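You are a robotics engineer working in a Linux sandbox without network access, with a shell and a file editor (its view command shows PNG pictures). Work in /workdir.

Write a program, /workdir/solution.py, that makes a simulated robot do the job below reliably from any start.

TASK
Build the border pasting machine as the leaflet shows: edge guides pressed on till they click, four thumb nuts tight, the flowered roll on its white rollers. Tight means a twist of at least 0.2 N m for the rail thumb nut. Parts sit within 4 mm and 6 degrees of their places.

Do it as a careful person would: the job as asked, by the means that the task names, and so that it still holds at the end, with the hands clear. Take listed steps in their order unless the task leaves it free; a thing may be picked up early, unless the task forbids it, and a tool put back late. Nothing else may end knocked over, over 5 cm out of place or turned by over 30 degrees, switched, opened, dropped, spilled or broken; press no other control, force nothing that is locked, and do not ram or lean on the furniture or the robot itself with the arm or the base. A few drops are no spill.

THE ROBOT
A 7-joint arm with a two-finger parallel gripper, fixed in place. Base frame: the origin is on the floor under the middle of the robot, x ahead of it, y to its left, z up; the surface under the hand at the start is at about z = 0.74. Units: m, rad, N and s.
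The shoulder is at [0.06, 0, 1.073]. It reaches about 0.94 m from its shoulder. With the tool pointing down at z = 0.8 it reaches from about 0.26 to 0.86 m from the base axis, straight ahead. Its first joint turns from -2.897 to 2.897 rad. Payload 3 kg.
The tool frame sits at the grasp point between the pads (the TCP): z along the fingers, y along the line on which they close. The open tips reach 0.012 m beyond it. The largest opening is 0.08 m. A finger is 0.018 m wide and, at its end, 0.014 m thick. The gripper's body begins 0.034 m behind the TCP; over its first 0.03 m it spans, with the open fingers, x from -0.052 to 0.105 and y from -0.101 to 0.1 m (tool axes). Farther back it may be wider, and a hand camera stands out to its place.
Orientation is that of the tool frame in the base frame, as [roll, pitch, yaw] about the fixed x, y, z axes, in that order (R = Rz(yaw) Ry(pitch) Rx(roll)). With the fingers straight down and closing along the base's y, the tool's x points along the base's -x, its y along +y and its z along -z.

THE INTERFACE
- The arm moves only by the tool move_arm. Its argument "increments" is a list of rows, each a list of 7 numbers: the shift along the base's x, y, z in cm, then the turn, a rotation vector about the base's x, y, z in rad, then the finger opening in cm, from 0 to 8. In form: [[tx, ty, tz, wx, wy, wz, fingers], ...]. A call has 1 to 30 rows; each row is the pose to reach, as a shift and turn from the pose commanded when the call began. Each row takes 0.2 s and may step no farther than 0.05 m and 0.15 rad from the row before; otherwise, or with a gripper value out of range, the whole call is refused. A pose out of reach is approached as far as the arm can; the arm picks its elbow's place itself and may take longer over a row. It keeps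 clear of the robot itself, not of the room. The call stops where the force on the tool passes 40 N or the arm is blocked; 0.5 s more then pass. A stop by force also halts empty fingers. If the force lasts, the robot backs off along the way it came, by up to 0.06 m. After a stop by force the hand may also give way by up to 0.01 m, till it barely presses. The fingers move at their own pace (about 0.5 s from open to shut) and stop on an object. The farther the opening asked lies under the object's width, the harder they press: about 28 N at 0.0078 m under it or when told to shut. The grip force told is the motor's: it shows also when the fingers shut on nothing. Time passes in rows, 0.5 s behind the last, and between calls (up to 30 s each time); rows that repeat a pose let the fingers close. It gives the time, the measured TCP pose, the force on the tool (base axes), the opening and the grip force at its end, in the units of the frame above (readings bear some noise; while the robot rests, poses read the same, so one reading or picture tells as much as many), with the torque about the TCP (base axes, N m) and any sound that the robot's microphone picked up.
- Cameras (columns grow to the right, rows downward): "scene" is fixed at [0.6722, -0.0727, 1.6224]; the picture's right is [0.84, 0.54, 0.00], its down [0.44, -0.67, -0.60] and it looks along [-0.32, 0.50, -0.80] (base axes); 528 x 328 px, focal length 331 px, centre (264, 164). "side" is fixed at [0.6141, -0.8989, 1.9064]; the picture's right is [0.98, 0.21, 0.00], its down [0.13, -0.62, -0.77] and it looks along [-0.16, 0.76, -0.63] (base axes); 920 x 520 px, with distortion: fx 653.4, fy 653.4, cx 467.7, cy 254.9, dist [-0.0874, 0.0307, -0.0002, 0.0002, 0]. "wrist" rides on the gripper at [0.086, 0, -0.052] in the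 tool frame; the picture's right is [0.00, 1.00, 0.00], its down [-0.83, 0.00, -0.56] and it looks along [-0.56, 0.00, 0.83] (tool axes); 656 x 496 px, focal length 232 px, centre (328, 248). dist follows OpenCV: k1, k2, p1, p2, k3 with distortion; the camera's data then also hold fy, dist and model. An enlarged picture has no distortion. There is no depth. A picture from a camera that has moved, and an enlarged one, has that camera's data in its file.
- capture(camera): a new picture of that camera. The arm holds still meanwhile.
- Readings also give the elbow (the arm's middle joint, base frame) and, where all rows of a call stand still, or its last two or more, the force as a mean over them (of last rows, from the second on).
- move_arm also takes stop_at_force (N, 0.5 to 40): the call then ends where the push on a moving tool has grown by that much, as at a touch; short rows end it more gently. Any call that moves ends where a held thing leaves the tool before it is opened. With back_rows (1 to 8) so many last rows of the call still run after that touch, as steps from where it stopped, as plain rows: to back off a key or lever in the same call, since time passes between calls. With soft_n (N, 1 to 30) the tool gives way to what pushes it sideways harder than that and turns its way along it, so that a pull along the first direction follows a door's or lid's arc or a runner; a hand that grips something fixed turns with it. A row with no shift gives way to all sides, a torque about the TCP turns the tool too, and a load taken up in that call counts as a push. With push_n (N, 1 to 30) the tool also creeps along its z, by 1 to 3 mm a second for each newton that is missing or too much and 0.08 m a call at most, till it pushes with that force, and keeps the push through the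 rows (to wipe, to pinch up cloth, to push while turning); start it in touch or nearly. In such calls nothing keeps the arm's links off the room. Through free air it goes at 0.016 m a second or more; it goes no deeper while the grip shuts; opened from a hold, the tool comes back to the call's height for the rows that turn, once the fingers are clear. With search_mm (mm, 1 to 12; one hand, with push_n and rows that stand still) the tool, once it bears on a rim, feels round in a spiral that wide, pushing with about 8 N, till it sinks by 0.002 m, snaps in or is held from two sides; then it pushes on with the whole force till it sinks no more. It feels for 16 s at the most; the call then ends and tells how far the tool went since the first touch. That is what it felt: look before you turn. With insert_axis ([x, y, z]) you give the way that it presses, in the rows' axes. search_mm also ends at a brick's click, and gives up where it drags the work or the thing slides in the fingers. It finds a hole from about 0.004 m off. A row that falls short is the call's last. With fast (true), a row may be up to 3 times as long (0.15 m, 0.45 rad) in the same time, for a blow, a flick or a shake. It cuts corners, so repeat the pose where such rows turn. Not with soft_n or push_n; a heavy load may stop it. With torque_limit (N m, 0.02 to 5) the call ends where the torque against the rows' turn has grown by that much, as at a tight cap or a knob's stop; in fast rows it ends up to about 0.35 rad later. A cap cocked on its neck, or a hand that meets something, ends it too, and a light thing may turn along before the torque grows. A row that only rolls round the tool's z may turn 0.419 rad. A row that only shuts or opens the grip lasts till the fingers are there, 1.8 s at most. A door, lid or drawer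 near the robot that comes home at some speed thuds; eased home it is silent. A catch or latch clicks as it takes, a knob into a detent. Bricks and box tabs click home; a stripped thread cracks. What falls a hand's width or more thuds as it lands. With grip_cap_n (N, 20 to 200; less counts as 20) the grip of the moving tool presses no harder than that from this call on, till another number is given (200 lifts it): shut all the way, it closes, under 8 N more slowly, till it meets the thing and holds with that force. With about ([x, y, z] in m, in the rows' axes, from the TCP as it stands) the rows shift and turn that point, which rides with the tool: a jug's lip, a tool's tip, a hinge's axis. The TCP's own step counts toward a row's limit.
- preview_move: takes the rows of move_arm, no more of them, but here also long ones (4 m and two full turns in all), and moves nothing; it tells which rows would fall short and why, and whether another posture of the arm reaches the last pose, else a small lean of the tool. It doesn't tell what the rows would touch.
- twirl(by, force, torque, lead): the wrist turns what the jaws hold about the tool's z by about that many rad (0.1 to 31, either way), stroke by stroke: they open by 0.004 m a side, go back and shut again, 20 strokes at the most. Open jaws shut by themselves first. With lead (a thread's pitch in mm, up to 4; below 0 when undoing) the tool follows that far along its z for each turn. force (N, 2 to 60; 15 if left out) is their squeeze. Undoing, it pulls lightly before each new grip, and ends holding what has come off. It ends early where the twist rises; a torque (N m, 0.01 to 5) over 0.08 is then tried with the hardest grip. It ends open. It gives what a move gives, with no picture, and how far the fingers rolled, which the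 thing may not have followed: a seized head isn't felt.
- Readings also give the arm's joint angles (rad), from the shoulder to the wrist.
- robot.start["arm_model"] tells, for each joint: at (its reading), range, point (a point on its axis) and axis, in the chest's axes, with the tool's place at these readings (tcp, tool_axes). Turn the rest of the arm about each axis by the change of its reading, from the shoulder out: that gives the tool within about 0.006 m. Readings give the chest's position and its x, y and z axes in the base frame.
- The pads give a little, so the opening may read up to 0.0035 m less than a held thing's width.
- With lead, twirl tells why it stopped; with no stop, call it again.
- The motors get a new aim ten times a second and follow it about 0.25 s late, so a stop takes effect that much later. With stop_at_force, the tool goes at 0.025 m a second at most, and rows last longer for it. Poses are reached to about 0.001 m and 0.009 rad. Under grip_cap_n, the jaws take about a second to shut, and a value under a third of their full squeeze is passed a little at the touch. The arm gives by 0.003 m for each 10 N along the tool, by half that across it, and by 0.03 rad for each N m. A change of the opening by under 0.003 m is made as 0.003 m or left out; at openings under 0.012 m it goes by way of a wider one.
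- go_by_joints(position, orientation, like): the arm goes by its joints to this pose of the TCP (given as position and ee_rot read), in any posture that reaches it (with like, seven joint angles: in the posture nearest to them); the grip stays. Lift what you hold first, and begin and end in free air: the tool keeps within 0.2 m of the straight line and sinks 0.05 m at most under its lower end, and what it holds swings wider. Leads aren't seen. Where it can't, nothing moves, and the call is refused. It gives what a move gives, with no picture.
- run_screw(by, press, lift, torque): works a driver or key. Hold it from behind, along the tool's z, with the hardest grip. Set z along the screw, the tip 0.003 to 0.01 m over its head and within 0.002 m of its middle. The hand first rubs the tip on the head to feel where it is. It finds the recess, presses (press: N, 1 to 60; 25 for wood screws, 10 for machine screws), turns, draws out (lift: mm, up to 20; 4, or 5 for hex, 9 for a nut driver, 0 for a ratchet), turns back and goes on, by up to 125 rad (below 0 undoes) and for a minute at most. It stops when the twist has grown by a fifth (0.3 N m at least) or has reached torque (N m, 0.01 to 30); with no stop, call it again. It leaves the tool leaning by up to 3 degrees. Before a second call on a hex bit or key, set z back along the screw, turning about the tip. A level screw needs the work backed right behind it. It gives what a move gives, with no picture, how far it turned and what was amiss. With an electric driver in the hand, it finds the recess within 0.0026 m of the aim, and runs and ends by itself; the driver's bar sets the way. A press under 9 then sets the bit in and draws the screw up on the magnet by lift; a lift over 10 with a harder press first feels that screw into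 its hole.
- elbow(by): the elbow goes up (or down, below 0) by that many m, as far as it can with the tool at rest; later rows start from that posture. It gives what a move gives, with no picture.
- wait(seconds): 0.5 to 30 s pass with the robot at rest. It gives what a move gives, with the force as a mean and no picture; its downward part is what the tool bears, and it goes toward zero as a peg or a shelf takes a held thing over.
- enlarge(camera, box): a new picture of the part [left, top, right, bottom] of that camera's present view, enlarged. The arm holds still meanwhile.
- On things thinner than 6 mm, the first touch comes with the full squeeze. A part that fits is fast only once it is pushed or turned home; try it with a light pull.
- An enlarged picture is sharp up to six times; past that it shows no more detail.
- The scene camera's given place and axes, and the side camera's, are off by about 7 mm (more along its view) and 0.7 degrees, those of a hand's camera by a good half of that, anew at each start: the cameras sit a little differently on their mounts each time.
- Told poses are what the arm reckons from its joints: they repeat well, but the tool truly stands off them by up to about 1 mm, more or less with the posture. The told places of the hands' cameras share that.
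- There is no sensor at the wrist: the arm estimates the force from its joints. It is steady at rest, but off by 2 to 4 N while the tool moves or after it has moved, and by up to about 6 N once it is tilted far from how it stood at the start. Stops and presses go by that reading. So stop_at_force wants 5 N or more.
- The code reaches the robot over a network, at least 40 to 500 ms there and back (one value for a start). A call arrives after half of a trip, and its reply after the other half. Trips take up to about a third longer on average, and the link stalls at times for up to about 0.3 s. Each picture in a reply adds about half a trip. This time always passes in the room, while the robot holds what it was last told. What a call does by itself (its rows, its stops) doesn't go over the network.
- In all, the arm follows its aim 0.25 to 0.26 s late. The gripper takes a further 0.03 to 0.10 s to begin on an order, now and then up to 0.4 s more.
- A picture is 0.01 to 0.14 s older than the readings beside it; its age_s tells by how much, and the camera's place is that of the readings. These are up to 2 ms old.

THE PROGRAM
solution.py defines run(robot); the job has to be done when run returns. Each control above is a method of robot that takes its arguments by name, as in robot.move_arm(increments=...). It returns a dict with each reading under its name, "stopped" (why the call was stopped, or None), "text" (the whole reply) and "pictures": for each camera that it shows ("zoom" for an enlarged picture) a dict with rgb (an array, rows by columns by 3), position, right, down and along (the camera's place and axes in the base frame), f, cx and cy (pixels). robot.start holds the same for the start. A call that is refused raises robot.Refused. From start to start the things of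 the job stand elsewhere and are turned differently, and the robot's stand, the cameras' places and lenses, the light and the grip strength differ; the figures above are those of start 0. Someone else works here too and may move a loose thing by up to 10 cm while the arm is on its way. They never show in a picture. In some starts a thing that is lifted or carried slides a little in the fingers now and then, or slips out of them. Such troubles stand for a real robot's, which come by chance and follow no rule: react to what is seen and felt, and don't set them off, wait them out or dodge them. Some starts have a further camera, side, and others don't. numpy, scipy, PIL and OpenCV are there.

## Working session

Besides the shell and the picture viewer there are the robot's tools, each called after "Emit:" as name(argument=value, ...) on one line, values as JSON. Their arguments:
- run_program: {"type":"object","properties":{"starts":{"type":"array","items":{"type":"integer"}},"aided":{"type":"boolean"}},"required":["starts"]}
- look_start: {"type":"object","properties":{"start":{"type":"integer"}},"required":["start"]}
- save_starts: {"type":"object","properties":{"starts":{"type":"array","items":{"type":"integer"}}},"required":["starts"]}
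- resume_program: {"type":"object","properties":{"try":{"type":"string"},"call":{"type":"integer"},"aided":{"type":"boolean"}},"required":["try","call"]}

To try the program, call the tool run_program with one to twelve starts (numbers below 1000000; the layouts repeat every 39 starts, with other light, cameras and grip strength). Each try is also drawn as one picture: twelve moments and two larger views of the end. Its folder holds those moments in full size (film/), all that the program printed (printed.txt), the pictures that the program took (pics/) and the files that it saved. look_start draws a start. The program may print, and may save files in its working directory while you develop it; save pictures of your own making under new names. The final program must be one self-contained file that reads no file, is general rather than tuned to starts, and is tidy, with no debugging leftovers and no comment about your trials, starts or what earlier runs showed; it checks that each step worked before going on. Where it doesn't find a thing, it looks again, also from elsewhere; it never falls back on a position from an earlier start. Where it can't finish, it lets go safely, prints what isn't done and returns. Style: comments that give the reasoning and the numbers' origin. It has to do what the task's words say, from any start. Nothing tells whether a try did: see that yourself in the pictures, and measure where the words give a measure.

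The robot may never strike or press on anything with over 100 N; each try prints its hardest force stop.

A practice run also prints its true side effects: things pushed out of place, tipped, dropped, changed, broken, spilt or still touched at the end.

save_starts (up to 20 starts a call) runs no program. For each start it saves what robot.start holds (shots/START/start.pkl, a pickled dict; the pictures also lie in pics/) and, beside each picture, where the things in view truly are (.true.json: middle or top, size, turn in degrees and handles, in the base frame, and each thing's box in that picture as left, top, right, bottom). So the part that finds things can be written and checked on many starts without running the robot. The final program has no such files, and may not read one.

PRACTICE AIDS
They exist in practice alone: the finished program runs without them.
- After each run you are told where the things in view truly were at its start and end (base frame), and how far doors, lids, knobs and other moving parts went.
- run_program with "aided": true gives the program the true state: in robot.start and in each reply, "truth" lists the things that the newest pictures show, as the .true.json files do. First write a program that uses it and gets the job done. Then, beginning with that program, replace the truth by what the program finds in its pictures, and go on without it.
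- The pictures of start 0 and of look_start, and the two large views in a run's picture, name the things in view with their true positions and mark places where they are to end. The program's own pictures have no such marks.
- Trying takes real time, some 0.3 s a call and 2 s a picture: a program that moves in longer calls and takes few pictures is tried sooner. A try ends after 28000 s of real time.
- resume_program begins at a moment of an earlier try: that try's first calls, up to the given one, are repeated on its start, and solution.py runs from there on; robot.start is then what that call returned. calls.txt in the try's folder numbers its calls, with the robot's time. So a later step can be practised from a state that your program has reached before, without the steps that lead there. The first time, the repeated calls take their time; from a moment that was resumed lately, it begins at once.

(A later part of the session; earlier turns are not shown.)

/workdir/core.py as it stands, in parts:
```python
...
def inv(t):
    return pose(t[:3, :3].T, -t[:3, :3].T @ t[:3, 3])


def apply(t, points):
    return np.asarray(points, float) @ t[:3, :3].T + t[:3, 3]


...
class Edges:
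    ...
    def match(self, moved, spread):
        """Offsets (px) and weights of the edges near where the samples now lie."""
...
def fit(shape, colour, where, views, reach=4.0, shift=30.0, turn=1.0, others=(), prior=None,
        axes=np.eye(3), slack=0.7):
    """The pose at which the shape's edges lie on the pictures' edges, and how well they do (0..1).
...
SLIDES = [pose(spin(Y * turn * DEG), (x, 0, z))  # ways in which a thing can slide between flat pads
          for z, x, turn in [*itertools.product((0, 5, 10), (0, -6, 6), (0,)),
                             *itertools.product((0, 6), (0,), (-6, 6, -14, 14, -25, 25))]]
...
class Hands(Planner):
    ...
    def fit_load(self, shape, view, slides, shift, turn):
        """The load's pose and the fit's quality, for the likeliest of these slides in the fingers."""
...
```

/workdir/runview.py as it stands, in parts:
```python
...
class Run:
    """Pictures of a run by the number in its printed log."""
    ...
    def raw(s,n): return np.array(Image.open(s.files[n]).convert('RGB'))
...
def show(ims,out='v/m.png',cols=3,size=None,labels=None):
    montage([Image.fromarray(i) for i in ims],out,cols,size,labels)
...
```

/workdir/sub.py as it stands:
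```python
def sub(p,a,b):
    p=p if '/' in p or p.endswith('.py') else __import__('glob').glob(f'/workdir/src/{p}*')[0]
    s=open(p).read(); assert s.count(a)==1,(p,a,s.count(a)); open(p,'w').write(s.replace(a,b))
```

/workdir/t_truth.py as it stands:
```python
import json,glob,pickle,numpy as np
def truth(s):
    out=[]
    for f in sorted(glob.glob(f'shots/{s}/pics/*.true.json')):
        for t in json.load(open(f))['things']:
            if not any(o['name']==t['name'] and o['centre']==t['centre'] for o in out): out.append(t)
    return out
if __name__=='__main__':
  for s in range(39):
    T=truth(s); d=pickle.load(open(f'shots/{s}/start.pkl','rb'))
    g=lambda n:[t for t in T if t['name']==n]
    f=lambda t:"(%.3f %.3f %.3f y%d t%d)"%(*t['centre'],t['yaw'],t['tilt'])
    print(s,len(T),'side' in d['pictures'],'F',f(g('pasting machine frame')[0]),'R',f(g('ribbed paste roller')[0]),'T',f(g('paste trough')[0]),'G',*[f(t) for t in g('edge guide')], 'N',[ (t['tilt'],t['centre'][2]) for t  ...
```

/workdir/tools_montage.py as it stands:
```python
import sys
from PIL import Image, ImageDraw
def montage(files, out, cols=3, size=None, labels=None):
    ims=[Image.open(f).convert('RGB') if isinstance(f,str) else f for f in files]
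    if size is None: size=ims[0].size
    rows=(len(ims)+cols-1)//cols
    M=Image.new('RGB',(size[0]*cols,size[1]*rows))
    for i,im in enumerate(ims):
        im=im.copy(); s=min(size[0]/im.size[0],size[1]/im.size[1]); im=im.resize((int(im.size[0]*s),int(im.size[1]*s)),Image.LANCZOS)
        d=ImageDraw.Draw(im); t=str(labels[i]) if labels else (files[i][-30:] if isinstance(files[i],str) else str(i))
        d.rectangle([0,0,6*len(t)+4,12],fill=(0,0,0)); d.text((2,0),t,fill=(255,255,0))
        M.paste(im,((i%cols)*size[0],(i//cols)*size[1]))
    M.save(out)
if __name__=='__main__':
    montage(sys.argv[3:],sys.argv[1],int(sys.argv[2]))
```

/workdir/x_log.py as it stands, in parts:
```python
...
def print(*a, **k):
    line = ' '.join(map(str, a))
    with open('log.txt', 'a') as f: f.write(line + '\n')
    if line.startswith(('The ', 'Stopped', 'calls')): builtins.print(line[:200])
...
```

```bash
cd /workdir && cat src/50_plan.py; cat runview.py x_log.py x_run.py digest.py
```

```text
# ---------------------------------------------------------------- choosing grips

HOVER = 28.0   # the fingers come and go along their length, from this far
WIDE = 58.0    # the opening that turns round a lying guide with room for it to roll
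NARROW = 13.0  # on their way to an opening under 12 the fingers first open wider
HAND_CORNERS = np.vstack([corners for shape in (PALM, FITTINGS) for corners, _ in shape.solids])


def slant_costs(tools):
    """A cost for the lean of each of these tool poses: infinite where the hand's body would be
    in the bench or the fingers lie flatter than 18 degrees."""
    lean = np.arccos(np.clip(-tools[..., 2, 2], -1, 1))
    lowest = (tools[..., 2, :3] @ HAND_CORNERS.T).min(-1) + tools[..., 2, 3]
    return np.where((lean < 72 * DEG) & (lowest > BENCH + 4), lean / (10 * DEG), np.inf)


def comings(part, grip):
    return (part.pose @ part.kind.twins[:, None] @ grip.comings).reshape(-1, 4, 4)


def pushers(skin, way):
    """Poses of the tool, the steepest first, that have the fingertips 4 behind these points of a part."""
    fingers, across = hand_skin(NARROW)[0][:len(FINGER_SKIN)], np.cross(Z, way)
    bottom, top = skin[:, 2].min(), skin[:, 2].max()
    tilts = [0 * Z] + [lean * DEG * spin(Z * side * DEG) @ way for lean in (15, 30, 45) for side in range(0, 360, 45)]
    for tilt, turn, share, aside in itertools.product(tilts, range(0, 360, 90), (0.25, 0.6), (0, 5, -5)):
        tool = leaning(tilt, heading(way) + turn * DEG, 0 * Z)
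        points = apply(tool, fingers)
        up = bottom + share * (top - bottom) - points[:, 2].min()
        tips = points[points[:, 2] + up < top]
        yield shifted(tool, up * Z + way * ((skin @ way).min() - (tips @ way).max() - 4)
                      + across * ((skin @ across).mean() - (tips @ across).mean() + aside))


class Hold:
    """A pose of the hand at a part, with the opening at which the fingers come or go."""

    def __init__(self, cost, tool, opening):
        self.cost, self.tool, self.opening = cost, tool, opening


class Move:
    """A part is taken in a grip and set down in a stance over a place; with no grip, it is pushed there."""

    def __init__(self, cost, grip, pick, put, place, stance):
        self.cost, self.grip, self.pick, self.put, self.place, self.stance = cost, grip, pick, put, place, stance
        self.halt = self.onward = None  # these stay None where the place is the part's seat


class Planner(Survey):
    """Chooses grips that are free and in reach where a part lies and where it is to go."""

    failed = ()  # poses of the tool at which the fingers met something unseen or got no hold

    def wrist_cost(self, tool):
        """How far the last joint is from the middle of its range, as a share of a half turn."""
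        turn = self.arm.azimuth(tool[:3, 3]) - tilt_and_yaw(tool)[1] + np.pi
        return abs(wrap(turn - self.arm.limits[:, 6].mean())) / np.pi

    def hold(self, thing, tool, width, plays, things):
        """The hand on a (shape, pose), with the best of these plays beside each finger. Its cost
        tells how cramped it is there. None where it can't be."""
        both = [*things, thing]
        openings = np.clip(width + 2 * np.array(plays), NARROW, 80)
        if room(tool, openings[-1], things, 0, every=9) < -self.daring or not self.reachable(tool):  # the quick tests
            return None
        free, opening = max((room(tool, opening, both, 3), opening) for opening in openings)
        for back in (0.3, 0.6, 1.0):
            if free > -self.daring:
                free = min(free, room(tool @ pose(None, -back * HOVER * Z), opening, both, 3))
        above = tool @ pose(None, -HOVER * Z)
        if free <= -self.daring or not self.reachable(above) or not self.reachable(shifted(above, 40 * Z)):
            return None
        hidden = not self.in_sight(above, tool[:3, 3], things)
        return Hold(0.7 * max(0, 3 - free) + 1.5 * hidden + self.wrist_cost(tool) ** 2, tool, opening)

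    def failures(self, tools):
        """How often the fingers have failed within 12 mm and 25 degrees of each of these poses."""
        return sum((np.linalg.norm(tools[..., :3, 3] - failed[:3, 3], axis=-1) < 12)
                   & (np.abs(tools[..., :3, 1] @ failed[:3, 1]) > 0.9) & (tools[..., :3, 2] @ failed[:3, 2] > 0.9)
                   for failed in self.failed)

    def best_pick(self, part, grip, things):
        if grip is part.held:
            return Hold(0, self.arm.tool, self.arm.opening)
        tools = comings(part, grip)
        costs, best = slant_costs(tools) + 6 * self.failures(tools), None
        if part.laid_by is not None:  # it rolls, which leaves no time for a half turn of the hand
            costs[tools[:, :3, 1] @ part.laid_by[:3, 1] < -0.3] = np.inf
        bounds = costs + [self.wrist_cost(tool) ** 2 if cost < np.inf else 0 for tool, cost in zip(tools, costs)]
        for i in np.argsort(bounds):
            if bounds[i] >= (best.cost - 0.1 if best else np.inf):
                break
            pick = self.hold((part.kind.shape, part.pose), tools[i], grip.width, (6, 4, 2.5), things)
            if pick and (best is None or costs[i] + pick.cost < best.cost):
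                best = Hold(costs[i] + pick.cost, pick.tool, pick.opening)
        return best

    def best_move(self, part, grips, stances, places, picks):
        """The best move that sets a part down at one of the (cost, pose) places, in one of the
        (cost, pose) stances over it. `picks` keeps what is found out about each grip."""
        kind, things = part.kind, self.things(part)
        near = around(part.pose[:3, 3], 300, things)
        highest = max((place for _, place in places), key=lambda place: place[2, 3])
        options, best, tried = [], None, 0
        for grip in grips:
            least = 0 if grip is part.held else grip.cost + slant_costs(comings(part, grip)).min()
            for cost, stance in stances:
                tools = highest @ stance @ kind.twins @ grip.tool
                costs = cost + slant_costs(tools) + 6 * self.failures(tools)
                steepest = np.argsort(costs)[:2 if len(places) > 20 else None]  # open spots come in all headings
                options += [(least + costs[i], costs[i], grip, stance @ kind.twins[i])
                            for i in steepest if least + costs[i] < np.inf]
        for bound, more, grip, stance in sorted(options, key=lambda option: option[0]):
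            if best and best.cost <= bound + 0.1 or tried > (300 if best else 4000):  # 4000 take half a minute
                break
            if grip not in picks:
                picks[grip] = self.best_pick(part, grip, near)
            if picks[grip] is None:
                continue
            for cost, place in sorted(places, key=lambda p: p[0] + self.wrist_cost(p[1] @ stance @ grip.tool)):
                tried += 1
                put = self.hold((kind.shape, place @ stance), place @ stance @ grip.tool, grip.width, (4, 2.5), things)
                if put:
                    cost += grip.cost + picks[grip].cost + more + put.cost
                    if best is None or cost < best.cost:
                        best = Move(cost, grip, picks[grip], put, place, stance)
                    break
        return best

    def open_spots(self, part, halt):
        """(cost, pose) on the bench and the boards where there is most room for a part to rest."""
        things, (area, half) = self.things(part), self.top
        sides = np.abs(apply(halt.rest, part.kind.skin)[:, :2]).max(0) + 10
        footing = rings(range(6, 47, 8), 0) if halt.rolls else patch(*zip(-sides, sides), 0, 8)  # fingers go round one
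        elbow_room = np.vstack([rings((30, 50, 75, 100), 15), rings((80, 115), 55)])  # the fingers' and the body's

        def bears(place):
            points = apply(place, footing)
            return np.ptp(self.ground(points)) == 0 and gaps(points + 6 * Z, things).min() > 5

        grid = level_grid(area, half - 60, 20).reshape(-1, 2)
        spots = np.c_[grid, self.ground(grid)]
        spots = spots[np.abs(self.distance_out(spots) - 550) < 190]
        costs = [8 * (gaps(spot + elbow_room, things) < 6).mean() + abs(self.distance_out(spot) - 570) / 100
                 + np.linalg.norm(spot - part.pose[:3, 3]) / 600
                 + 4 * any(np.linalg.norm(spot - tool[:3, 3]) < 60 for tool in self.failed) for spot in spots]
        found = []
        for cost, spot in sorted(zip(costs, spots), key=lambda pair: pair[0]):
            if len(found) < 110 and all(np.linalg.norm(spot - place[:3, 3]) > 55 for _, place in found):
                found += [(cost, place) for yaw in range(0, 360, 30) for place in [flat(*spot, yaw * DEG)] if bears(place)]
        return found

    def turn_about(self, part, move):
        """The open hand's way from a part that it has laid on its side to the grip of the next move:
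        upright, with the tips 4 over the ground, and round it. None where that is long or not free."""
        first, last = move.put.tool, move.onward.pick.tool
        low = (move.place @ move.stance)[:3, 3] + (TIP + 4 - part.kind.half[0]) * Z
        ends = [leaning(0 * Z, tilt_and_yaw(tool)[1], low) for tool in (first, last)]
        roll = self.arm.posture(last)[6] - self.arm.posture(first)[6]
        way, things = self.arm.sweep(*ends, roll, 30), around(low, 250, self.things(part))
        free = all(room(tool, WIDE, things) > 1 for tool in [shifted(first, 6 * Z), *way])
        return way if free and abs(roll) < 140 * DEG else None

    def plan(self, part, seat, depth=None):
        """The next move toward a seat in the frame. A part that can't go there in one grip is
        first set down in the nearest of its halfway stances that it can be brought to."""
        kind, picks = part.kind, {}
        grips = [part.held] if part.held else kind.grips
        move = self.best_move(part, grips, kind.seatings, [(0, self.frame @ seat)], picks)
        for level, halt in enumerate(kind.halts[:depth]):
            move = move or self.plan_halt(part, halt, picks, lambda: self.plan(part, seat, level))
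        return move

    def plan_aside(self, part, halts=None):
        """A move that leaves a part at rest on an open spot, if need be turned just as it is."""
        kind, picks, move = part.kind, {}, None
        as_it_is = on_the_flat(kind.shape, self.place_of(part)[:3, :3])
        for halt in halts or [*(halt for halt in kind.halts if not halt.places), as_it_is]:
            onward = (lambda: self.plan_aside(part, kind.halts[:1])) if halt.rolls else None
            move = move or self.plan_halt(part, halt, picks, onward)
        return move

    def plan_back(self, part):
        """A move that puts the load back where it was taken."""
        halt = Halt(np.eye(4), [(0, np.eye(4))])
        move = self.best_move(part, [part.held], halt.stances, [(0, part.pose)], {})
        if move:
            move.halt = halt
        return move

    def plan_halt(self, part, halt, picks, onward):
        """A move that brings a part to a halt from which `onward`, if given, finds a next move."""
        kind, was = part.kind, (part.pose, part.held, part.laid_by)
        places = [(0, self.frame @ place) for place in halt.places] or self.open_spots(part, halt)
        grips = [part.held] if part.held else kind.grips + kind.turning_grips
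        for _ in range(48):
            move = self.best_move(part, grips, halt.stances, places, picks) if places else None
            if move is None:
                break
            move.halt = halt
            if onward is None:
                return move
            part.pose, part.held = kind.squared(move.place @ halt.rest), None
            part.laid_by = move.put.tool if halt.rolls else None
            move.onward = onward()
            part.pose, part.held, part.laid_by = was
            if move.onward and (not halt.rolls or self.turn_about(part, move)):
                return move
            places = [(cost + 0.6 * np.allclose(place[:3, 3], move.place[:3, 3]), place)  # other spots come first now
                      for cost, place in places if place is not move.place]
        return None

    def takeable(self, part, things):
        return any(self.best_pick(part, grip, things) for grip in part.kind.grips + part.kind.turning_grips)

    def make_way(self, part):
        """A neighbour that keeps the fingers from a part, and the move that takes it away."""
        def can_be_taken(without):
            gone = [other.pose for other in without]
            things = [thing for thing in around(middle, 300, self.things(part)) if not any(thing[1] is p for p in gone)]
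            return self.takeable(part, things)

        def gap(other):
            return gaps(middle[None], [(other.kind.shape, other.pose)], 200)[0]

        middle = part.pose[:3, 3]
        neighbours = sorted((other for other in self.loose() if other is not part and gap(other) < 130), key=gap)
        if can_be_taken(neighbours) and not can_be_taken([]):
            for other in [other for other in neighbours if can_be_taken([other])] + neighbours:
                move = self.plan_aside(other)
                if move:
                    return other, move
        return None

    def plan_shove(self, part):
        """A push with the fingertips that brings a part out of a corner to where it can be taken."""
        kind, (area, half) = part.kind, self.top
        skin, things, moves = apply(part.pose, kind.skin), around(part.pose[:3, 3], 350, self.things(part)), []
        for yaw, length in itertools.product(range(0, 360, 15), (45, 70)):  # the hand needs some 40 beside a wall
            way = toward(heading(self.frame[:3, 0]) + yaw * DEG)
            slides = np.outer(np.linspace(0, length, 5), way)
            end = shifted(part.pose, slides[-1])
            if (np.any(np.abs(apply(inv(area), end[:3, 3])[:2]) > half - 50)
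                    or any(gaps(skin + slide + 2 * Z, things).min() < -1.5 for slide in slides[1:])):
                continue
            rolling = 0 if kind.axis is None else 1 - abs(part.pose[:3, :3] @ kind.axis @ way)
            for tool in itertools.filterfalse(self.failures, pushers(skin, way)):
                holds = (self.hold((kind.shape, shifted(part.pose, slide)), shifted(tool, slide), 0, (0,), things)
                         for slide in slides)
                holds = list(itertools.takewhile(bool, holds))
                if len(holds) == len(slides):
                    moves.append(Move(slant_costs(tool) + holds[0].cost + 4 * rolling - length / 50, None,
                                      holds[0], holds[-1], end, np.eye(4)))
                    break
        for move in sorted(moves, key=lambda move: move.cost):
            if self.takeable(Part(kind, move.place), things):
                return part, move
        return None
from core import *
import core,dev,time,glob,pickle
from PIL import Image
from tools_montage import montage
from t_truth import truth
exec(open('dbg.py').read())
class Run:
    """Pictures of a run by the number in its printed log."""
    def __init__(s,d,state='w_stock.pkl'):
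        d=d if '/' in d else 'runs/'+d
        s.d=d; s.st=pickle.load(open(state if '/' in state else d+'/'+state,'rb')); s.tools=pickle.load(open(d+'/tools.pkl','rb'))
        files=sorted(glob.glob(d+'/pics/*_zoom.png'),key=lambda f:int(f.split('/')[-1].split('_')[0]))
        s.files=dict(zip(s.tools,files[len(files)-len(s.tools):]))
    def __call__(s,n):
        st=s.st; v=View(dev.load(s.files[n]),st['balance']); p,r,w=s.tools[n]
        v.tool=pose(Rotation.from_euler('xyz',r).as_matrix(),np.array(p)*1000); v.told=v.tool@st['seat']; v.camera=v.told@st['mount']
        v.screens=[(fingers_shape(w*1000),v.tool),(PALM,v.tool)]; return v
    def raw(s,n): return np.array(Image.open(s.files[n]).convert('RGB'))
    def parts(s,kind): return [w for k,w,_ in s.st['parts'] if KINDS[k] is kind]
def show(ims,out='v/m.png',cols=3,size=None,labels=None):
    montage([Image.fromarray(i) for i in ims],out,cols,size,labels)
if __name__=='__main__':
    import sys
    R=Run(sys.argv[1]); ns=[int(a) for a in sys.argv[2:]]; show([R.raw(n) for n in ns],cols=min(4,len(ns)),size=(492,372),labels=ns)
# ---- development only
import pickle, time, sys
LOG = {'n': 0, 'truth': {}, 'quiet': False, 'tools': {}}
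import builtins
def print(*a, **k):
    line = ' '.join(map(str, a))
    with open('log.txt', 'a') as f: f.write(line + '\n')
    if line.startswith(('The ', 'Stopped', 'calls')): builtins.print(line[:200])
def r1(v, n=1): return np.round(np.asarray(v, float), n).tolist()
KEYS = ('time', 'position', 'ee_rot', 'contact', 'moment', 'gripper', 'finger_', 'joint', 'elbow', 'chest')
class Spy:
    def __init__(self, robot): self.robot, self.start = robot, robot.start
    def __getattr__(self, name):
        def call(**k):
            r = getattr(self.robot, name)(**k); LOG['n'] += 1
            for t in r.get('truth', ()): LOG['truth'][(t['name'], tuple(np.round(t['centre'], 2)))] = t
            if name == 'enlarge':
                LOG['pic'] = LOG['n']; LOG['tools'][LOG['n']] = LOG['last']; pickle.dump(LOG['tools'], open('tools.pkl', 'wb'))
            if 'position' in r: LOG['last'] = (r['position'], r['ee_rot'], r['gripper_width'])
            if name == 'enlarge': pass
            elif 'position' in r and name != 'wait':
                opts = {a: b for a, b in k.items() if a != 'increments'}
                if set(opts) - {'stop_at_force'} or r['stopped'] or 'heard' in r['text']:
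                    print(f"   #{LOG['n']} {name} rows={len(k.get('increments', ()))} {opts} t={r['time']:.0f} z={r['position'][2]*1000:.1f} F={r1(r['contact_force'])} w={r['gripper_width']*1000:.1f} q3={r['joint angles'][2]:.2f} {str(r['stopped'] or '')[:90]}", [l for l in r['text'].split('\n') if ':' not in l or l.startswith('heard') or name == 'twirl' and not l.startswith(KEYS)] or '')
            return r
        return call
_fit = fit
def fit(shape, colour, where, views, *a, **k):
    w, q = _fit(shape, colour, where, views, *a, **k)
    caller = sys._getframe(1).f_code.co_name
    if caller not in ('<genexpr>', '<listcomp>', 'samples', 'take_stock', 'stand_frame', 'check_grip', 'follow_frame'):
        ax = k.get('axes', np.eye(3)); d = difference(w, where)
        print(f"   fit {caller} {colour} pic{LOG.get('pic')} n={len(views)} q={q:.2f} d={r1(d[:3] @ ax)} r={r1(d[3:] @ ax / DEG)}")
        if LOG.get('draw') and caller != 'recognise':
            for i, v in enumerate(views):
                im = np.clip(v.rgb, 0, 255).astype(np.uint8).copy(); e = Edges(v, shape, colour, w, 1.0, k.get('others', ()))
                for p in (e.pixels if e.count else ()): cv2.circle(im, (int((p[0]-.5)*16), int((p[1]-.5)*16)), 14, (255, 0, 255), -1, cv2.LINE_AA, 4)
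                cv2.imwrite(f"fit_{LOG.get('pic'):04d}_{i}_{caller}.jpg", im[..., ::-1])
    return w, q
def desc(h):
    t, y = tilt_and_yaw(h.tool); l = h.tool[:3, :3].T @ t
    return '[%.1f x%d y%d o%d]' % (h.cost, round(l[0] / DEG), round(l[1] / DEG), h.opening)
def dump(b, name):
    shapes = {id(s): n for n, s in dict(BENCH_SLAB=BENCH_SLAB, LEAFLET=LEAFLET, ROLLER_BOARD=ROLLER_BOARD, RAIL_BOARD=RAIL_BOARD).items()}
    pickle.dump(dict(n=LOG['n'], frame=b.frame, top=b.top, mount=b.camera.mount, seat=b.camera.seat, balance=b.camera.balance, opening=b.arm.opening,
                     boards=[(shapes[id(s)], w) for s, w in b.boards.items()], fixtures=[(shapes.get(id(s)) or s.solids[0][0], w) for s, w in b.fixtures],
                     parts=[(KINDS.index(p.kind), p.pose, p.seat) for p in b.parts]), open(name, 'wb'))
def restore(b, st):
    b.frame, b.top = st['frame'], st['top']; b.camera.mount, b.camera.seat, b.camera.balance = st['mount'], st['seat'], st['balance']
    b.furniture = [(globals()[s], w) for s, w in st['fixtures'] if isinstance(s, str)]; b.heaps = [Shape().solid(s) for s, w in st['fixtures'] if not isinstance(s, str)]; b.parts = []; b.arm.opening = st['opening']
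    b.boards = {globals()[s]: w for s, w in st['boards']}
    for k, w, seat in st['parts']:
        b.parts.append(Part(KINDS[k], w)); b.parts[-1].seat = seat

_check_grip = 0
_fit_load = Hands.fit_load
def fit_load(self, shape, view, slides, shift, turn):
    w, q = _fit_load(self, shape, view, slides, shift, turn); d = difference(inv(self.arm.tool) @ w, inv(self.load.held.tool))
    how = 'learn' if shift[0] == 1 else ('imprint' if isinstance(shape, Imprint) else 'model') + ('' if shift[2] == 2 else '-fixed')
    print(f"   grip pic{LOG['pic']} q={q:.2f} d={r1(d[:3])} r={r1(d[3:] / DEG)} w={self.arm.width:.1f} {how}")
    return w, q
Hands.fit_load = fit_load
_fit_board = Survey.fit_board
def fit_board(self, board, guesses, views, **k):
    was = self.boards.get(board); _fit_board(self, board, guesses, views, **k)
    if was is not None and self.boards[board] is not was: print('   board', r1(difference(self.boards[board], was)[[0, 1, 5]] * [1, 1, 57.3]))
Survey.fit_board = fit_board
_picture = Camera.picture
def picture(self, points):
    LOG['view'] = _picture(self, points); return LOG['view']
Camera.picture = picture

def resume(robot, d, s, w, cls=None):
    class F: start = pickle.load(open(f'/workdir/shots/{s % 39}/start.pkl', 'rb'))
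    b = (cls or Hands)(F); b.arm.robot = Spy(robot); b.arm.note(b.arm.robot.wait(seconds=0.5)); b.arm.aim = b.arm.tool
    restore(b, pickle.load(open(f'/workdir/runs/{d}/{w}', 'rb'))); return b
_tighten = Fitter.tighten
def tighten(self):
    seen, note = [], self.arm.note
    def spy(reply): seen.append(reply['moment'][2]); return note(reply)
    self.arm.note = spy
    try: t = _tighten(self)
    finally: del self.arm.note
    print('   tighten', round(float(np.mean(seen[1:6])), 2), r1(seen[7:-1], 2), 'gives', round(t, 2)); return t
Fitter.tighten = tighten
_choose = Job.choose
def choose(self, kind, seat):
    t = time.time(); part, m = _choose(self, kind, seat)
    kind = part.kind; print(kind.name, 'g%.1f' % m.grip.cost if m.grip else 'shove: ' + str(r1((m.put.tool - m.pick.tool)[:2, 3], 0)), desc(m.pick), desc(m.put), ('halt%d' % (kind.halts.index(m.halt) if m.halt in kind.halts else 9)) if m.halt else 'seat', 'daring', self.daring, 'call', LOG['n'], '%.0fs' % (time.time() - t), 'at', r1(part.pose[:3, 3], 0))
    return part, m
Job.choose = choose
_build_in = Job.build_in
def build_in(self, kind, seat):
    i = [k for k, s in enumerate(STEPS) if s[1] is seat][0]
    if i: dump(self, f'w_{i}.pkl'); print(f'== step {i} {kind.name} from call', LOG['n'])
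    _build_in(self, kind, seat)
Job.build_in = build_in
_take_stock = Survey.take_stock
def take_stock(self):
    _take_stock(self); dump(self, 'w_stock.pkl'); print('== step 0 trough from call', LOG['n'])
    print('   stock', {k.name: self.missing(k) for k in KINDS if self.missing(k)}, 'boards', len(self.boards), 'fixtures', len(self.fixtures), 'mount', r1(difference(self.camera.mount, np.eye(4)) * [1, 1, 1, 57.3, 57.3, 57.3]))
Survey.take_stock = take_stock
_way_nearer = Job.way_nearer
def way_nearer(self):
    s = _way_nearer(self); r = self.distance_out(apply(self.frame, STUDS)).max()
    if r > FARTHEST: print('draw: r %.0f' % r, s if s is None else r1(s), 'call', LOG['n'])
    return s
Job.way_nearer = way_nearer
_lower = Fitter.lower
def lower(self, goal, early=0.0):
    try: _lower(self, goal, early)
    finally: print('   lowered', r1(difference(self.arm.tool, goal @ self.load.held.tool)[:3]), 'F', r1(self.arm.force))
Fitter.lower = lower
_run = run
def run(robot):
    spy = Spy(robot); spy.Refused = robot.Refused; t = time.time()
    _run(spy); print('calls', LOG['n'], 'real %.0f s' % (time.time() - t))
import sys,glob,re
"""python digest.py RUN-prefix : troubles and weakest fits per start"""
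for d in sorted(glob.glob(f'/workdir/runs/{sys.argv[1]}*'),key=lambda d:int(d.split('start')[1])):
    try: L=open(d+'/log.txt').read().splitlines()
    except OSError: print(d,'no log'); continue
    q={}; step=''; out=[]; tw=[]; ff=''
    for l in L:
        m=re.match(r'   fit (\w+) (\w+) pic(\d+) n=(\d) q=([\d.]+)',l)
        if m and m[1]!='recognise': q.setdefault(m[1],[]).append((float(m[5]),m[2],m[3]))
        m=re.match(r'   grip pic(\d+) q=([\d.]+) d=(\[.*?\]) r=(\[.*?\])',l)
        if m:
            q.setdefault('grip',[]).append((float(m[2]),step,m[1]))
            if max(map(abs,eval(m[3])))>2.5 or max(map(abs,eval(m[4])))>5: out.append(f'  s{step} slid'+l[7:])
        if l.startswith('== step'): step=l.split()[2]
        elif l.startswith('   stock'): stock=l[8:].split('mount')[0]
        elif l.startswith('   tighten'):
            m=re.match(r'   tighten (\S+) (\[.*\]) (\S+)',l); tw.append(round(max(eval(m[2]))-float(m[1]),2)); ff=m[3]
        elif 'search_mm' in l: out.append(f'  s{step} search')
        elif 'heard' in l and 'snap' not in l: out.append(f'  s{step} '+l.split()[0]+l[l.index("['"):][:60])
        elif not l.startswith(' ') and (': ' in l or 'daring 0.0' not in l) and not l.startswith(('calls','The machine')): out.append(f'  s{step} '+l[:150])
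    print(d.split('/')[-1],L[-2][:24] if len(L)>1 else '',L[-1][:30],'|',stock if 'stock' in dir() else '','grip',ff,'tw',tw)
    print('   minq',{k:min(v) for k,v in q.items()})
    n=int(sys.argv[2]) if len(sys.argv)>2 else 8
    for l in out[:n]: print(l)
    if len(out)>n: print('  ...',len(out)-n,'more')
```

```bash
cd /workdir && grep -n -A60 "== step 3" runs/036_start67/log.txt | head -90 | cut -c1-200; cat dbg.py
```

```text
61:== step 3 press roller from call 239
62-press roller g0.0 [0.3 x0 y0 o32] [1.9 x-25 y0 o28] seat daring 0.0 call 239 0s at [107.0, 610.0, 763.0]
63-   fit check_part black pic242 n=1 q=0.90 d=[0.9, 1.2, -1.7] r=[-0.1, 0.1, 0.0]
64-   fit check_part black pic245 n=2 q=0.88 d=[-0.2, -0.1, -1.2] r=[1.0, -1.0, -0.0]
65-   board [-0.7, -1.1, -0.1]
66-   grip pic250 q=0.56 d=[1.8, 0.1, -1.3] r=[0.0, 0.9, 0.0] w=19.0 learn
67-   grip pic253 q=0.78 d=[-0.1, 0.1, -1.3] r=[0.0, 1.5, -0.1] w=19.0 model
68-   grip pic253 q=0.70 d=[-0.3, 0.1, -0.0] r=[0.0, 2.2, -0.0] w=19.0 model-fixed
69-   fit fit_frame green pic256 n=1 q=0.79 d=[0.3, -0.0, -0.1] r=[-0.0, -0.0, -0.2]
70-   fit fit_frame green pic259 n=2 q=0.77 d=[0.1, -0.2, -0.1] r=[0.0, -0.0, -0.1]
71-   grip pic261 q=0.67 d=[0.4, 0.1, -1.6] r=[-0.0, -0.7, -0.1] w=19.0 model
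72-   grip pic261 q=0.57 d=[0.1, 0.1, -0.0] r=[-0.0, 0.1, -0.1] w=19.0 model-fixed
73-press roller: the press roller is not seen in the hand
74-press roller g0.0 [0.0 x-25 y-2 o11] [0.2 x-20 y-2 o28] seat daring 0.0 call 262 0s at [107.0, 610.0, 762.0]
75-   grip pic265 q=0.71 d=[0.4, -0.0, -1.5] r=[0.0, -0.6, 0.0] w=19.0 model
76-   grip pic265 q=0.46 d=[-0.7, 0.0, -0.0] r=[-0.0, -0.9, -0.1] w=19.0 model-fixed
77-press roller: the press roller is not seen in the hand
78-press roller g0.0 [0.0 x-25 y-2 o11] [1.4 x0 y-2 o25] halt0 daring 0.0 call 266 2s at [107.0, 610.0, 762.0]
79-   grip pic269 q=0.72 d=[0.4, -0.0, -1.6] r=[0.0, -0.6, 0.0] w=19.0 model
80-   grip pic269 q=0.47 d=[-0.5, 0.0, -0.0] r=[-0.0, -0.7, -0.1] w=19.0 model-fixed
81-   grip pic272 q=0.71 d=[0.3, -0.1, -1.3] r=[0.0, -0.7, 0.1] w=19.0 model
82-   grip pic272 q=0.61 d=[0.1, 0.0, -0.1] r=[0.0, -0.6, 0.0] w=19.0 model-fixed
83-   lowered [0.3, 0.2, 0.1] F [0.7, -1.4, -1.0]
84-   fit recognise black pic282 n=2 q=0.80 d=[-0.0, 0.0, -0.1] r=[-0.0, 1.9, 0.0]
85-press roller g2.0 [0.0 x0 y0 o32] [0.9 x-25 y0 o28] seat daring 0.0 call 282 1s at [633.0, 302.0, 757.0]
86-   fit check_part black pic285 n=1 q=0.90 d=[-0.2, 1.5, -1.6] r=[-0.5, -0.0, 0.1]
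87-   fit check_part black pic288 n=2 q=0.80 d=[-0.2, -0.4, -1.0] r=[1.1, 0.0, 0.0]
88-   board [-0.5, -0.9, 0.0]
89-   grip pic293 q=0.67 d=[-0.1, -0.1, -1.7] r=[0.0, 1.3, -0.0] w=19.4 learn
90-   grip pic296 q=0.71 d=[-0.1, -0.0, -1.7] r=[0.0, 1.3, -0.0] w=19.4 model
91-   grip pic296 q=0.48 d=[-0.7, -0.0, -0.0] r=[0.0, 0.2, -0.0] w=19.4 model-fixed
92-press roller: the press roller is not seen in the hand
93-press roller g0.0 [0.0 x0 y-1 o11] [0.3 x-15 y0 o28] seat daring 0.0 call 297 0s at [633.0, 302.0, 756.0]
94-   grip pic300 q=0.72 d=[-0.1, -0.1, -1.7] r=[0.0, 1.3, 0.0] w=19.4 model
95-   grip pic300 q=0.50 d=[-0.7, 0.0, -0.1] r=[0.0, 0.3, 0.1] w=19.4 model-fixed
96-press roller: the press roller is not seen in the hand
97-press roller g0.0 [0.0 x0 y-1 o11] [0.2 x0 y0 o28] halt0 daring 0.0 call 301 2s at [633.0, 302.0, 756.0]
98-   grip pic304 q=0.73 d=[-0.1, -0.1, -1.7] r=[0.0, 1.3, 0.0] w=19.4 model
99-   grip pic304 q=0.50 d=[-0.7, 0.1, -0.1] r=[0.0, 0.2, 0.1] w=19.4 model-fixed
100-   grip pic307 q=0.77 d=[-0.1, -0.1, -1.6] r=[0.0, 1.4, 0.1] w=19.4 model
101-   grip pic307 q=0.54 d=[-0.6, -0.0, -0.0] r=[-0.0, 0.1, 0.2] w=19.4 model-fixed
102-   lowered [-0.3, -0.2, -0.3] F [-0.4, 0.3, -1.8]
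103-   fit recognise black pic318 n=2 q=0.70 d=[-0.1, 0.1, -0.0] r=[-4.5, 7.4, -0.2]
104-   board [0.1, 3.0, 0.1]
105-   board [2.7, 1.3, 0.1]
106-   fit recognise brass pic349 n=2 q=0.83 d=[-0.0, -0.0, 0.0] r=[1.0, -1.2, 1.4]
107-   fit recognise brass pic355 n=2 q=0.75 d=[-0.0, -0.0, 0.1] r=[-0.0, -0.1, 15.6]
108-   fit recognise brass pic361 n=2 q=0.78 d=[-0.1, -0.1, 0.1] r=[-0.2, 0.1, 3.7]
109-   fit recognise white pic367 n=2 q=0.76 d=[0.0, 0.0, 0.0] r=[0.1, -0.1, 0.0]
110-   fit recognise white pic373 n=2 q=0.70 d=[-0.0, 0.0, 0.1] r=[0.0, 0.0, 0.0]
111-   fit recognise brass pic379 n=2 q=0.73 d=[-0.0, 0.1, 0.0] r=[0.6, 0.3, 7.8]
112-   fit recognise black pic385 n=2 q=0.73 d=[0.1, -0.0, -0.1] r=[-2.5, 4.4, -0.1]
113-   fit recognise blue pic391 n=2 q=0.93 d=[-0.0, -0.0, 0.0] r=[-6.8, 28.9, -0.3]
114-   fit recognise white pic397 n=2 q=0.93 d=[0.0, 0.0, -0.0] r=[0.4, 0.4, 0.0]
115-   fit recognise white pic403 n=2 q=0.92 d=[-0.0, 0.0, -0.0] r=[3.0, 3.0, 0.0]
116-   fit recognise white pic409 n=2 q=0.91 d=[-0.0, 0.0, 0.0] r=[0.1, 0.0, 0.0]
117-   fit recognise blue pic415 n=2 q=0.90 d=[0.0, -0.0, 0.1] r=[2.0, -3.9, -0.0]
118-press roller g2.0 [0.2 x0 y1 o32] [0.9 x-25 y0 o28] seat daring 0.0 call 415 1s at [661.0, 302.0, 757.0]
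119-   fit check_part black pic419 n=1 q=0.89 d=[-1.4, 1.7, -1.5] r=[0.1, 0.1, 0.2]
120-   fit check_part black pic422 n=2 q=0.83 d=[-0.4, 0.2, -0.4] r=[1.1, 0.7, 0.1]
121-   board [-2.2, -1.0, -0.0]
def overlay(view, items, crop=False):
    im=np.clip(view.rgb,0,255).astype(np.uint8).copy(); pts=[]
    for shape,where,*rest in items:
        e=Edges(view,shape,'white',where,1.0,rest[0] if rest else ())
        if not e.count: continue
        pts.append(e.pixels)
        for p,r in zip(e.pixels,e.rim):
            cv2.circle(im,(int((p[0]-.5)*16),int((p[1]-.5)*16)),14,(255,0,255) if r else (0,255,255),-1,cv2.LINE_AA,4)
    if crop and pts:
        pts=np.vstack(pts); a=np.maximum(pts.min(0)-30,0).astype(int); b=(pts.max(0)+30).astype(int); im=im[a[1]:b[1],a[0]:b[0]]
    return im
```

```bash
cd /workdir && cat > t_67.py <<'E'
from runview import *
R=Run('036_start67')
ims=[R.raw(n) for n in (242,245,250,253,265,296)]
show(ims,cols=3,size=(656,496),labels=[242,245,250,253,265,296])
E
python build.py >/dev/null; cp solution.py core.py 2>/dev/null; cat build.py; timeout 200 python -u t_67.py
```

```text
import glob,sys
src=''.join(open(f).read() for f in sorted(glob.glob('/workdir/src/*.py')))
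open('/workdir/core.py','w').write(src)
extra=''.join('\n\n'+open(f).read() for f in sys.argv[1:])
open('/workdir/solution.py','w').write(src+extra)
```

View /workdir/v/m.png

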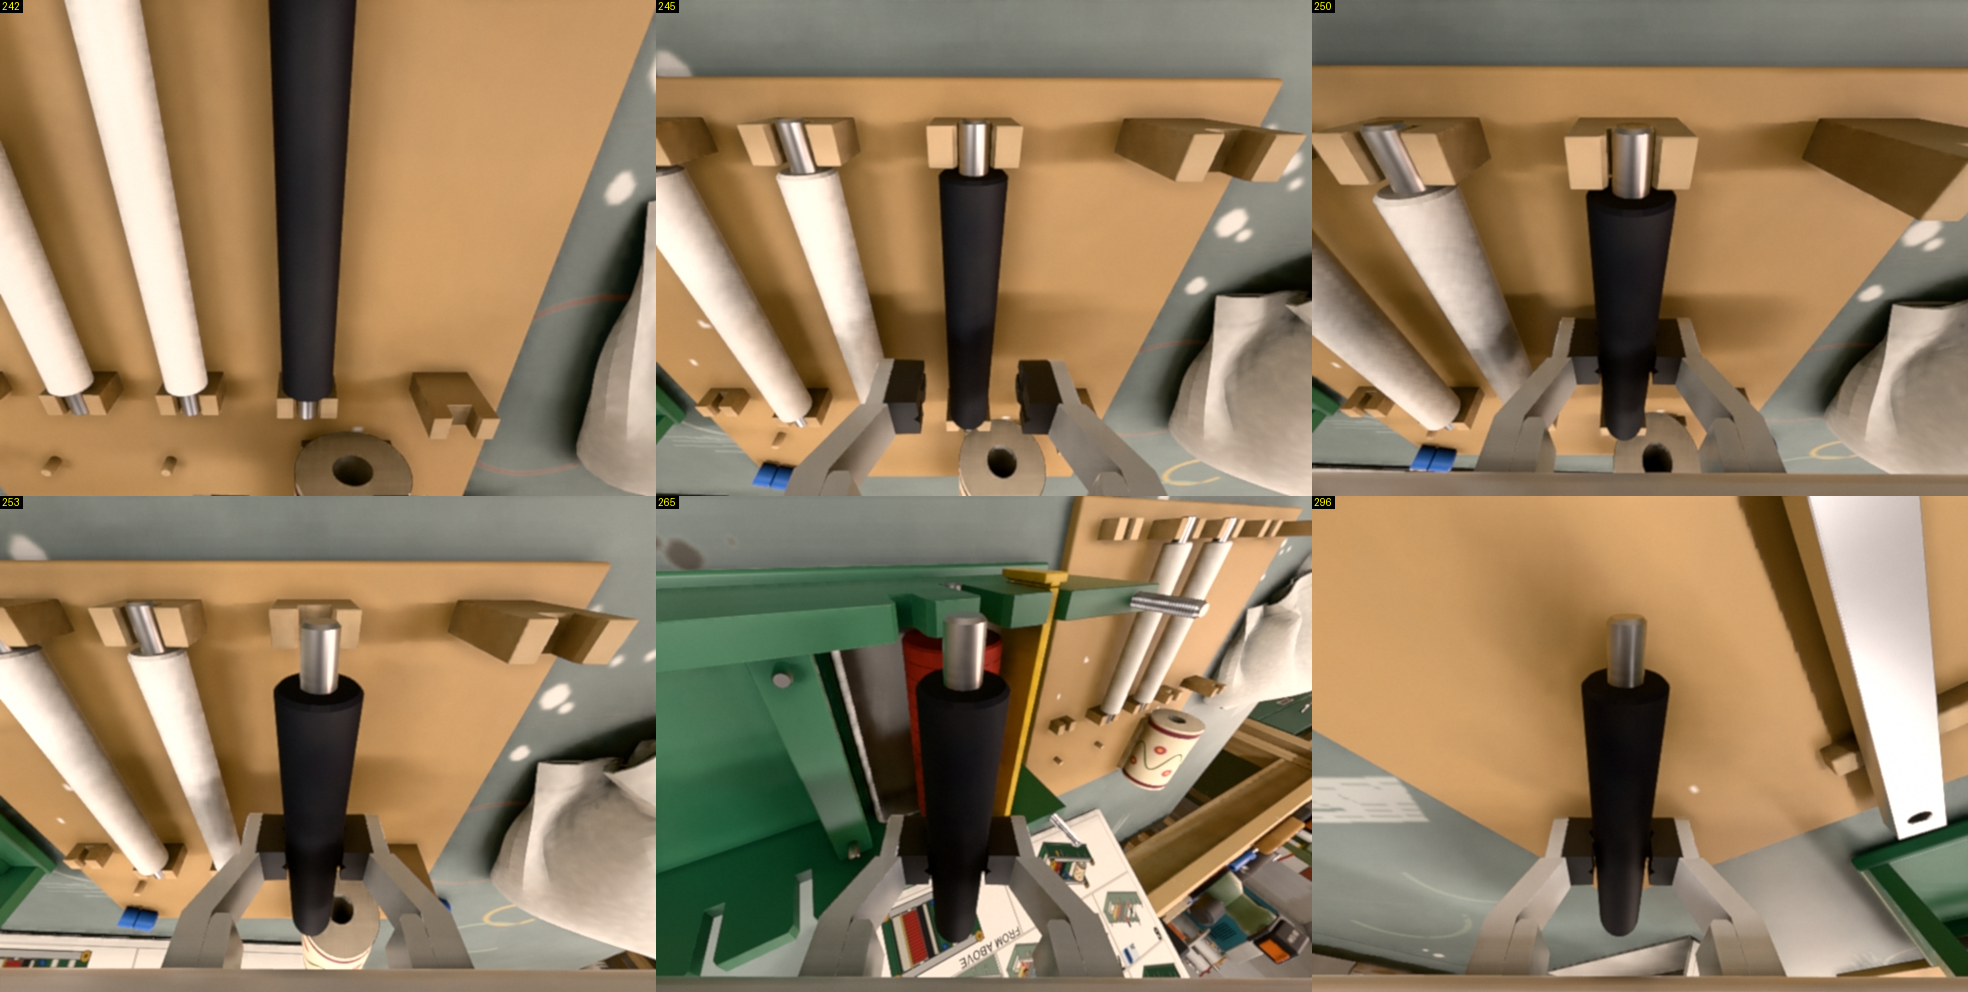

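```bash
cd /workdir && cat > t_gs.py <<'E'
import glob,re,collections,numpy as np
S=collections.defaultdict(list); N=collections.Counter(); ns=[]
for d in sorted(glob.glob('runs/02[7-9]_*')+glob.glob('runs/03[0-9]_*')):
    try: L=open(d+'/log.txt').read().splitlines()
    except OSError: continue
    kind=''
    for i,l in enumerate(L):
        m=re.match(r'([a-z ]+) g\d',l)
        if m: kind=m[1]
        m=re.match(r'   grip pic(\d+) q=([\d.]+) d=(\[.*?\]) r=(\[.*?\]) w=\S+ (\S+)',l)
        if m: S[kind,m[5]].append((float(m[2]),*eval(m[3])))
        if 'not seen in the hand' in l: ns.append((d[5:],l[:14],L[i-2][8:70],L[i-1][8:75]))
for k in sorted(S):
    a=np.array(S[k]); print(k,len(a),'q',np.percentile(a[:,0],[0,10,50]).round(2),'dz',np.percentile(a[:,3],[0,10,50,90,100]).round(1))
for n in ns: print(n)
E
python t_gs.py
```

```text
('edge guide', 'imprint') 327 q [0.67 0.82 0.86] dz [-0.9 -0.2  0.   0.2  3.3]
('edge guide', 'learn') 177 q [0.17 0.72 0.82] dz [-1.9 -0.8 -0.3  0.4  1.3]
('edge guide', 'model') 29 q [0.44 0.72 0.83] dz [-1.  -0.6  0.1  0.5  2.4]
('edge guide', 'model-fixed') 1 q [0.66 0.66 0.66] dz [-0. -0. -0. -0. -0.]
('flowered roll', 'imprint') 70 q [0.74 0.84 0.89] dz [-0.2 -0.1  0.   0.1  0.9]
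('flowered roll', 'learn') 35 q [0.8  0.82 0.87] dz [-0.6 -0.3  0.2  0.4  0.6]
('paste roller', 'imprint') 66 q [0.8  0.84 0.87] dz [-0.1 -0.1  0.   0.   1.6]
('paste roller', 'learn') 33 q [0.74 0.76 0.8 ] dz [-0.5 -0.4 -0.1  0.1  0.2]
('press roller', 'imprint') 26 q [0.74 0.79 0.83] dz [-0.1 -0.   0.1  0.3  0.3]
('press roller', 'learn') 35 q [0.56 0.59 0.66] dz [-1.7 -1.2 -0.8 -0.3  0. ]
('press roller', 'model') 49 q [0.67 0.71 0.78] dz [-1.7 -1.6 -0.5  0.   0.4]
('press roller', 'model-fixed') 12 q [0.46 0.47 0.55] dz [-0.1 -0.1 -0.  -0.   0. ]
('rail', 'imprint') 121 q [0.82 0.88 0.93] dz [-3.7 -0.4  0.   0.3  1.8]
('rail', 'imprint-fixed') 2 q [0.81 0.82 0.86] dz [ 0.  0. -0. -0.  0.]
('rail', 'learn') 61 q [0.8  0.91 0.93] dz [-1.1 -0.5 -0.2  0.   0.3]
('thumb nut', 'imprint') 263 q [0.73 0.86 0.91] dz [-0.3  0.   0.   0.2  3. ]
('thumb nut', 'learn') 144 q [0.1  0.74 0.82] dz [-0.7 -0.4 -0.1  0.4  1.7]
('thumb nut', 'model') 22 q [0.6  0.65 0.72] dz [-0.8 -0.1  0.2  0.6  1.5]
('trough', 'imprint') 73 q [0.77 0.84 0.89] dz [-0.7  0.   0.1  0.7  4.3]
('trough', 'imprint-fixed') 1 q [0.83 0.83 0.83] dz [-0. -0. -0. -0. -0.]
('trough', 'learn') 38 q [0.41 0.8  0.87] dz [-1.4 -0.5 -0.   0.4  1.1]
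('trough', 'model') 10 q [0.7  0.72 0.75] dz [-0.7 -0.5 -0.1  0.3  0.8]
('trough', 'model-fixed') 1 q [0.83 0.83 0.83] dz [0. 0. 0. 0. 0.]
('white roller', 'imprint') 136 q [0.74 0.8  0.85] dz [-0.5 -0.1 -0.   0.1  2.1]
('white roller', 'learn') 71 q [0.76 0.8  0.85] dz [-0.3  0.1  0.3  0.6  1. ]
('wiper', 'imprint') 72 q [0.75 0.86 0.9 ] dz [-1.6 -0.9  0.1  0.9  5.4]
('wiper', 'imprint-fixed') 4 q [0.8  0.81 0.84] dz [ 0.  0. -0. -0.  0.]
('wiper', 'learn') 36 q [0.73 0.76 0.86] dz [-1.2 -0.5 -0.   0.6  1.4]
('036_start66', 'edge guide: th', 'pic427 q=0.17 d=[-0.7, -0.3, -1.9] r=[-2.4, -0.0, 1.0] w=27.6 ', 'pic430 q=0.44 d=[-0.1, -0.0, 0.6] r=[-0.0, 0.0, -1.5] w=27.6 model')
('036_start67', 'press roller: ', 'pic261 q=0.67 d=[0.4, 0.1, -1.6] r=[-0.0, -0.7, -0.1] w=19.0 m', 'pic261 q=0.57 d=[0.1, 0.1, -0.0] r=[-0.0, 0.1, -0.1] w=19.0 model-f')
('036_start67', 'press roller: ', 'pic265 q=0.71 d=[0.4, -0.0, -1.5] r=[0.0, -0.6, 0.0] w=19.0 mo', 'pic265 q=0.46 d=[-0.7, 0.0, -0.0] r=[-0.0, -0.9, -0.1] w=19.0 model')
('036_start67', 'press roller: ', 'pic296 q=0.71 d=[-0.1, -0.0, -1.7] r=[0.0, 1.3, -0.0] w=19.4 m', 'pic296 q=0.48 d=[-0.7, -0.0, -0.0] r=[0.0, 0.2, -0.0] w=19.4 model-')
('036_start67', 'press roller: ', 'pic300 q=0.72 d=[-0.1, -0.1, -1.7] r=[0.0, 1.3, 0.0] w=19.4 mo', 'pic300 q=0.50 d=[-0.7, 0.0, -0.1] r=[0.0, 0.3, 0.1] w=19.4 model-fi')
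```

```bash
cd /workdir && python - <<'E'
from sub import sub
sub('60','''            where, quality = self.fit_load(shape, view, SLIDES, (2, 0.3, 2), 0.05)
            if apply(where, grip.tool[:3, 3])[2] > self.arm.tool[2, 3] + 1:  # nothing slides upward
                where, quality = self.fit_load(shape, view, SLIDES[:1], (2, 0.3, 0.05), 0.05)
            if quality > least:
                grip.tool = inv(where) @ self.arm.tool
                return
''','''            fits = [self.fit_load(shape, view, SLIDES, (2, 0.3, 2), 0.05)]
            # Nothing slides upward, so a higher pose counts only where the old height doesn't fit.
            if apply(fits[0][0], grip.tool[:3, 3])[2] > self.arm.tool[2, 3] + 1:
                fits.insert(0, self.fit_load(shape, view, SLIDES[:1], (2, 0.3, 0.05), 0.05))
            for where, quality in fits:
                if quality > least:
                    grip.tool = inv(where) @ self.arm.tool
                    return
''')
E
python build.py; grep -n -B8 -A22 "pic427" runs/036_start66/log.txt | cut -c1-170; cat > t_67.py <<'E'
from runview import *
R=Run('036_start66')
ns=[n for n in R.files if 415<n<445][:6]
show([R.raw(n) for n in ns],cols=3,size=(492,372),labels=ns)
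E
timeout 200 python -u t_67.py
```

```text
126-   #407 move_arm rows=2 {} t=864 z=812.6 F=[-2.6, -3.2, 16.6] w=14.0 q3=0.30  ['heard: snap']
127-   fit fit_frame green pic416 n=2 q=0.86 d=[-0.1, 0.2, -0.0] r=[0.1, 0.0, 0.0]
128-   fit check_seat blue pic416 n=2 q=0.84 d=[-0.1, -0.1, 0.7] r=[-0.0, -0.0, 0.0]
129-== step 7 edge guide from call 416
130-edge guide g1.0 [0.8 x-1 y0 o40] [0.0 x0 y0 o36] halt1 daring 0.0 call 416 6s at [314.0, 630.0, 756.0]
131-   fit check_part blue pic419 n=1 q=0.91 d=[-0.0, 0.1, 0.4] r=[1.1, -0.9, 0.4]
132-   fit check_part blue pic422 n=2 q=0.92 d=[-0.1, 0.2, 0.2] r=[0.8, -0.6, 0.5]
133-   board [0.2, 0.2, -0.0]
134:   grip pic427 q=0.17 d=[-0.7, -0.3, -1.9] r=[-2.4, -0.0, 1.0] w=27.6 learn
135-   grip pic430 q=0.44 d=[-0.1, -0.0, 0.6] r=[-0.0, 0.0, -1.5] w=27.6 model
136-edge guide: the edge guide is not seen in the hand
137-edge guide g0.0 [0.0 x-2 y0 o19] [0.0 x0 y0 o36] halt1 daring 0.0 call 431 6s at [314.0, 630.0, 756.0]
138-   grip pic434 q=0.86 d=[0.1, 0.1, 0.4] r=[-0.3, -0.0, -1.7] w=27.6 model
139-   grip pic438 q=0.86 d=[-0.5, -0.0, 0.5] r=[-0.3, 0.0, -0.1] w=27.6 model
140-   #440 move_arm rows=7 {'stop_at_force': 7.0} t=936 z=765.7 F=[0.2, -0.3, 0.2] w=27.6 q3=0.42 stopped in row 7: the force on the tool changed by as much as was asked
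141-   lowered [0.5, 0.4, 0.3] F [0.2, -0.3, 0.2]
142-   #441 move_arm rows=8 {'fast': True} t=939 z=763.8 F=[-0.1, 1.3, 0.0] w=57.5 q3=0.69  
143-   grip pic446 q=0.82 d=[1.1, -0.2, -0.9] r=[-0.0, -0.9, -0.0] w=13.8 learn
144-   grip pic449 q=0.89 d=[-0.0, 0.0, 0.0] r=[-0.0, 0.0, -0.0] w=13.8 imprint
145-   grip pic452 q=0.82 d=[0.2, -0.0, 0.9] r=[0.0, 3.8, 0.0] w=13.8 imprint
146-   lowered [-0.0, 0.2, 0.4] F [-2.0, -0.5, 3.3]
147-   fit recognise blue pic462 n=2 q=0.89 d=[0.0, -0.0, 0.0] r=[0.0, -0.0, 6.5]
148-edge guide g0.0 [0.0 x0 y0 o27] [0.9 x0 y0 o23] seat daring 0.0 call 462 0s at [231.0, 440.0, 762.0]
149-   fit check_part blue pic465 n=1 q=0.86 d=[0.4, 0.1, -0.2] r=[-0.0, -0.0, -0.0]
150-   fit check_part blue pic468 n=2 q=0.89 d=[0.3, 0.0, -0.1] r=[0.0, 0.0, -0.0]
151-   grip pic473 q=0.80 d=[0.4, -0.6, -0.5] r=[-0.0, -0.3, 0.0] w=13.8 learn
152-   grip pic476 q=0.85 d=[-0.1, 0.0, 0.0] r=[-0.0, -0.1, 0.0] w=13.8 imprint
153-   fit fit_frame green pic479 n=1 q=0.85 d=[0.1, -0.0, 0.1] r=[0.1, -0.0, 0.1]
154-   fit fit_frame green pic482 n=2 q=0.83 d=[0.1, 0.1, 0.2] r=[0.1, -0.0, 0.1]
155-   grip pic484 q=0.86 d=[-0.1, 0.1, 0.0] r=[-0.4, 0.1, -0.0] w=13.8 imprint
156-   #486 move_arm rows=24 {'stop_at_force': 7.0} t=1026 z=813.3 F=[-0.2, 0.9, 0.2] w=13.8 q3=0.32 stopped in row 24: the force on the tool changed by as much as was as
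```

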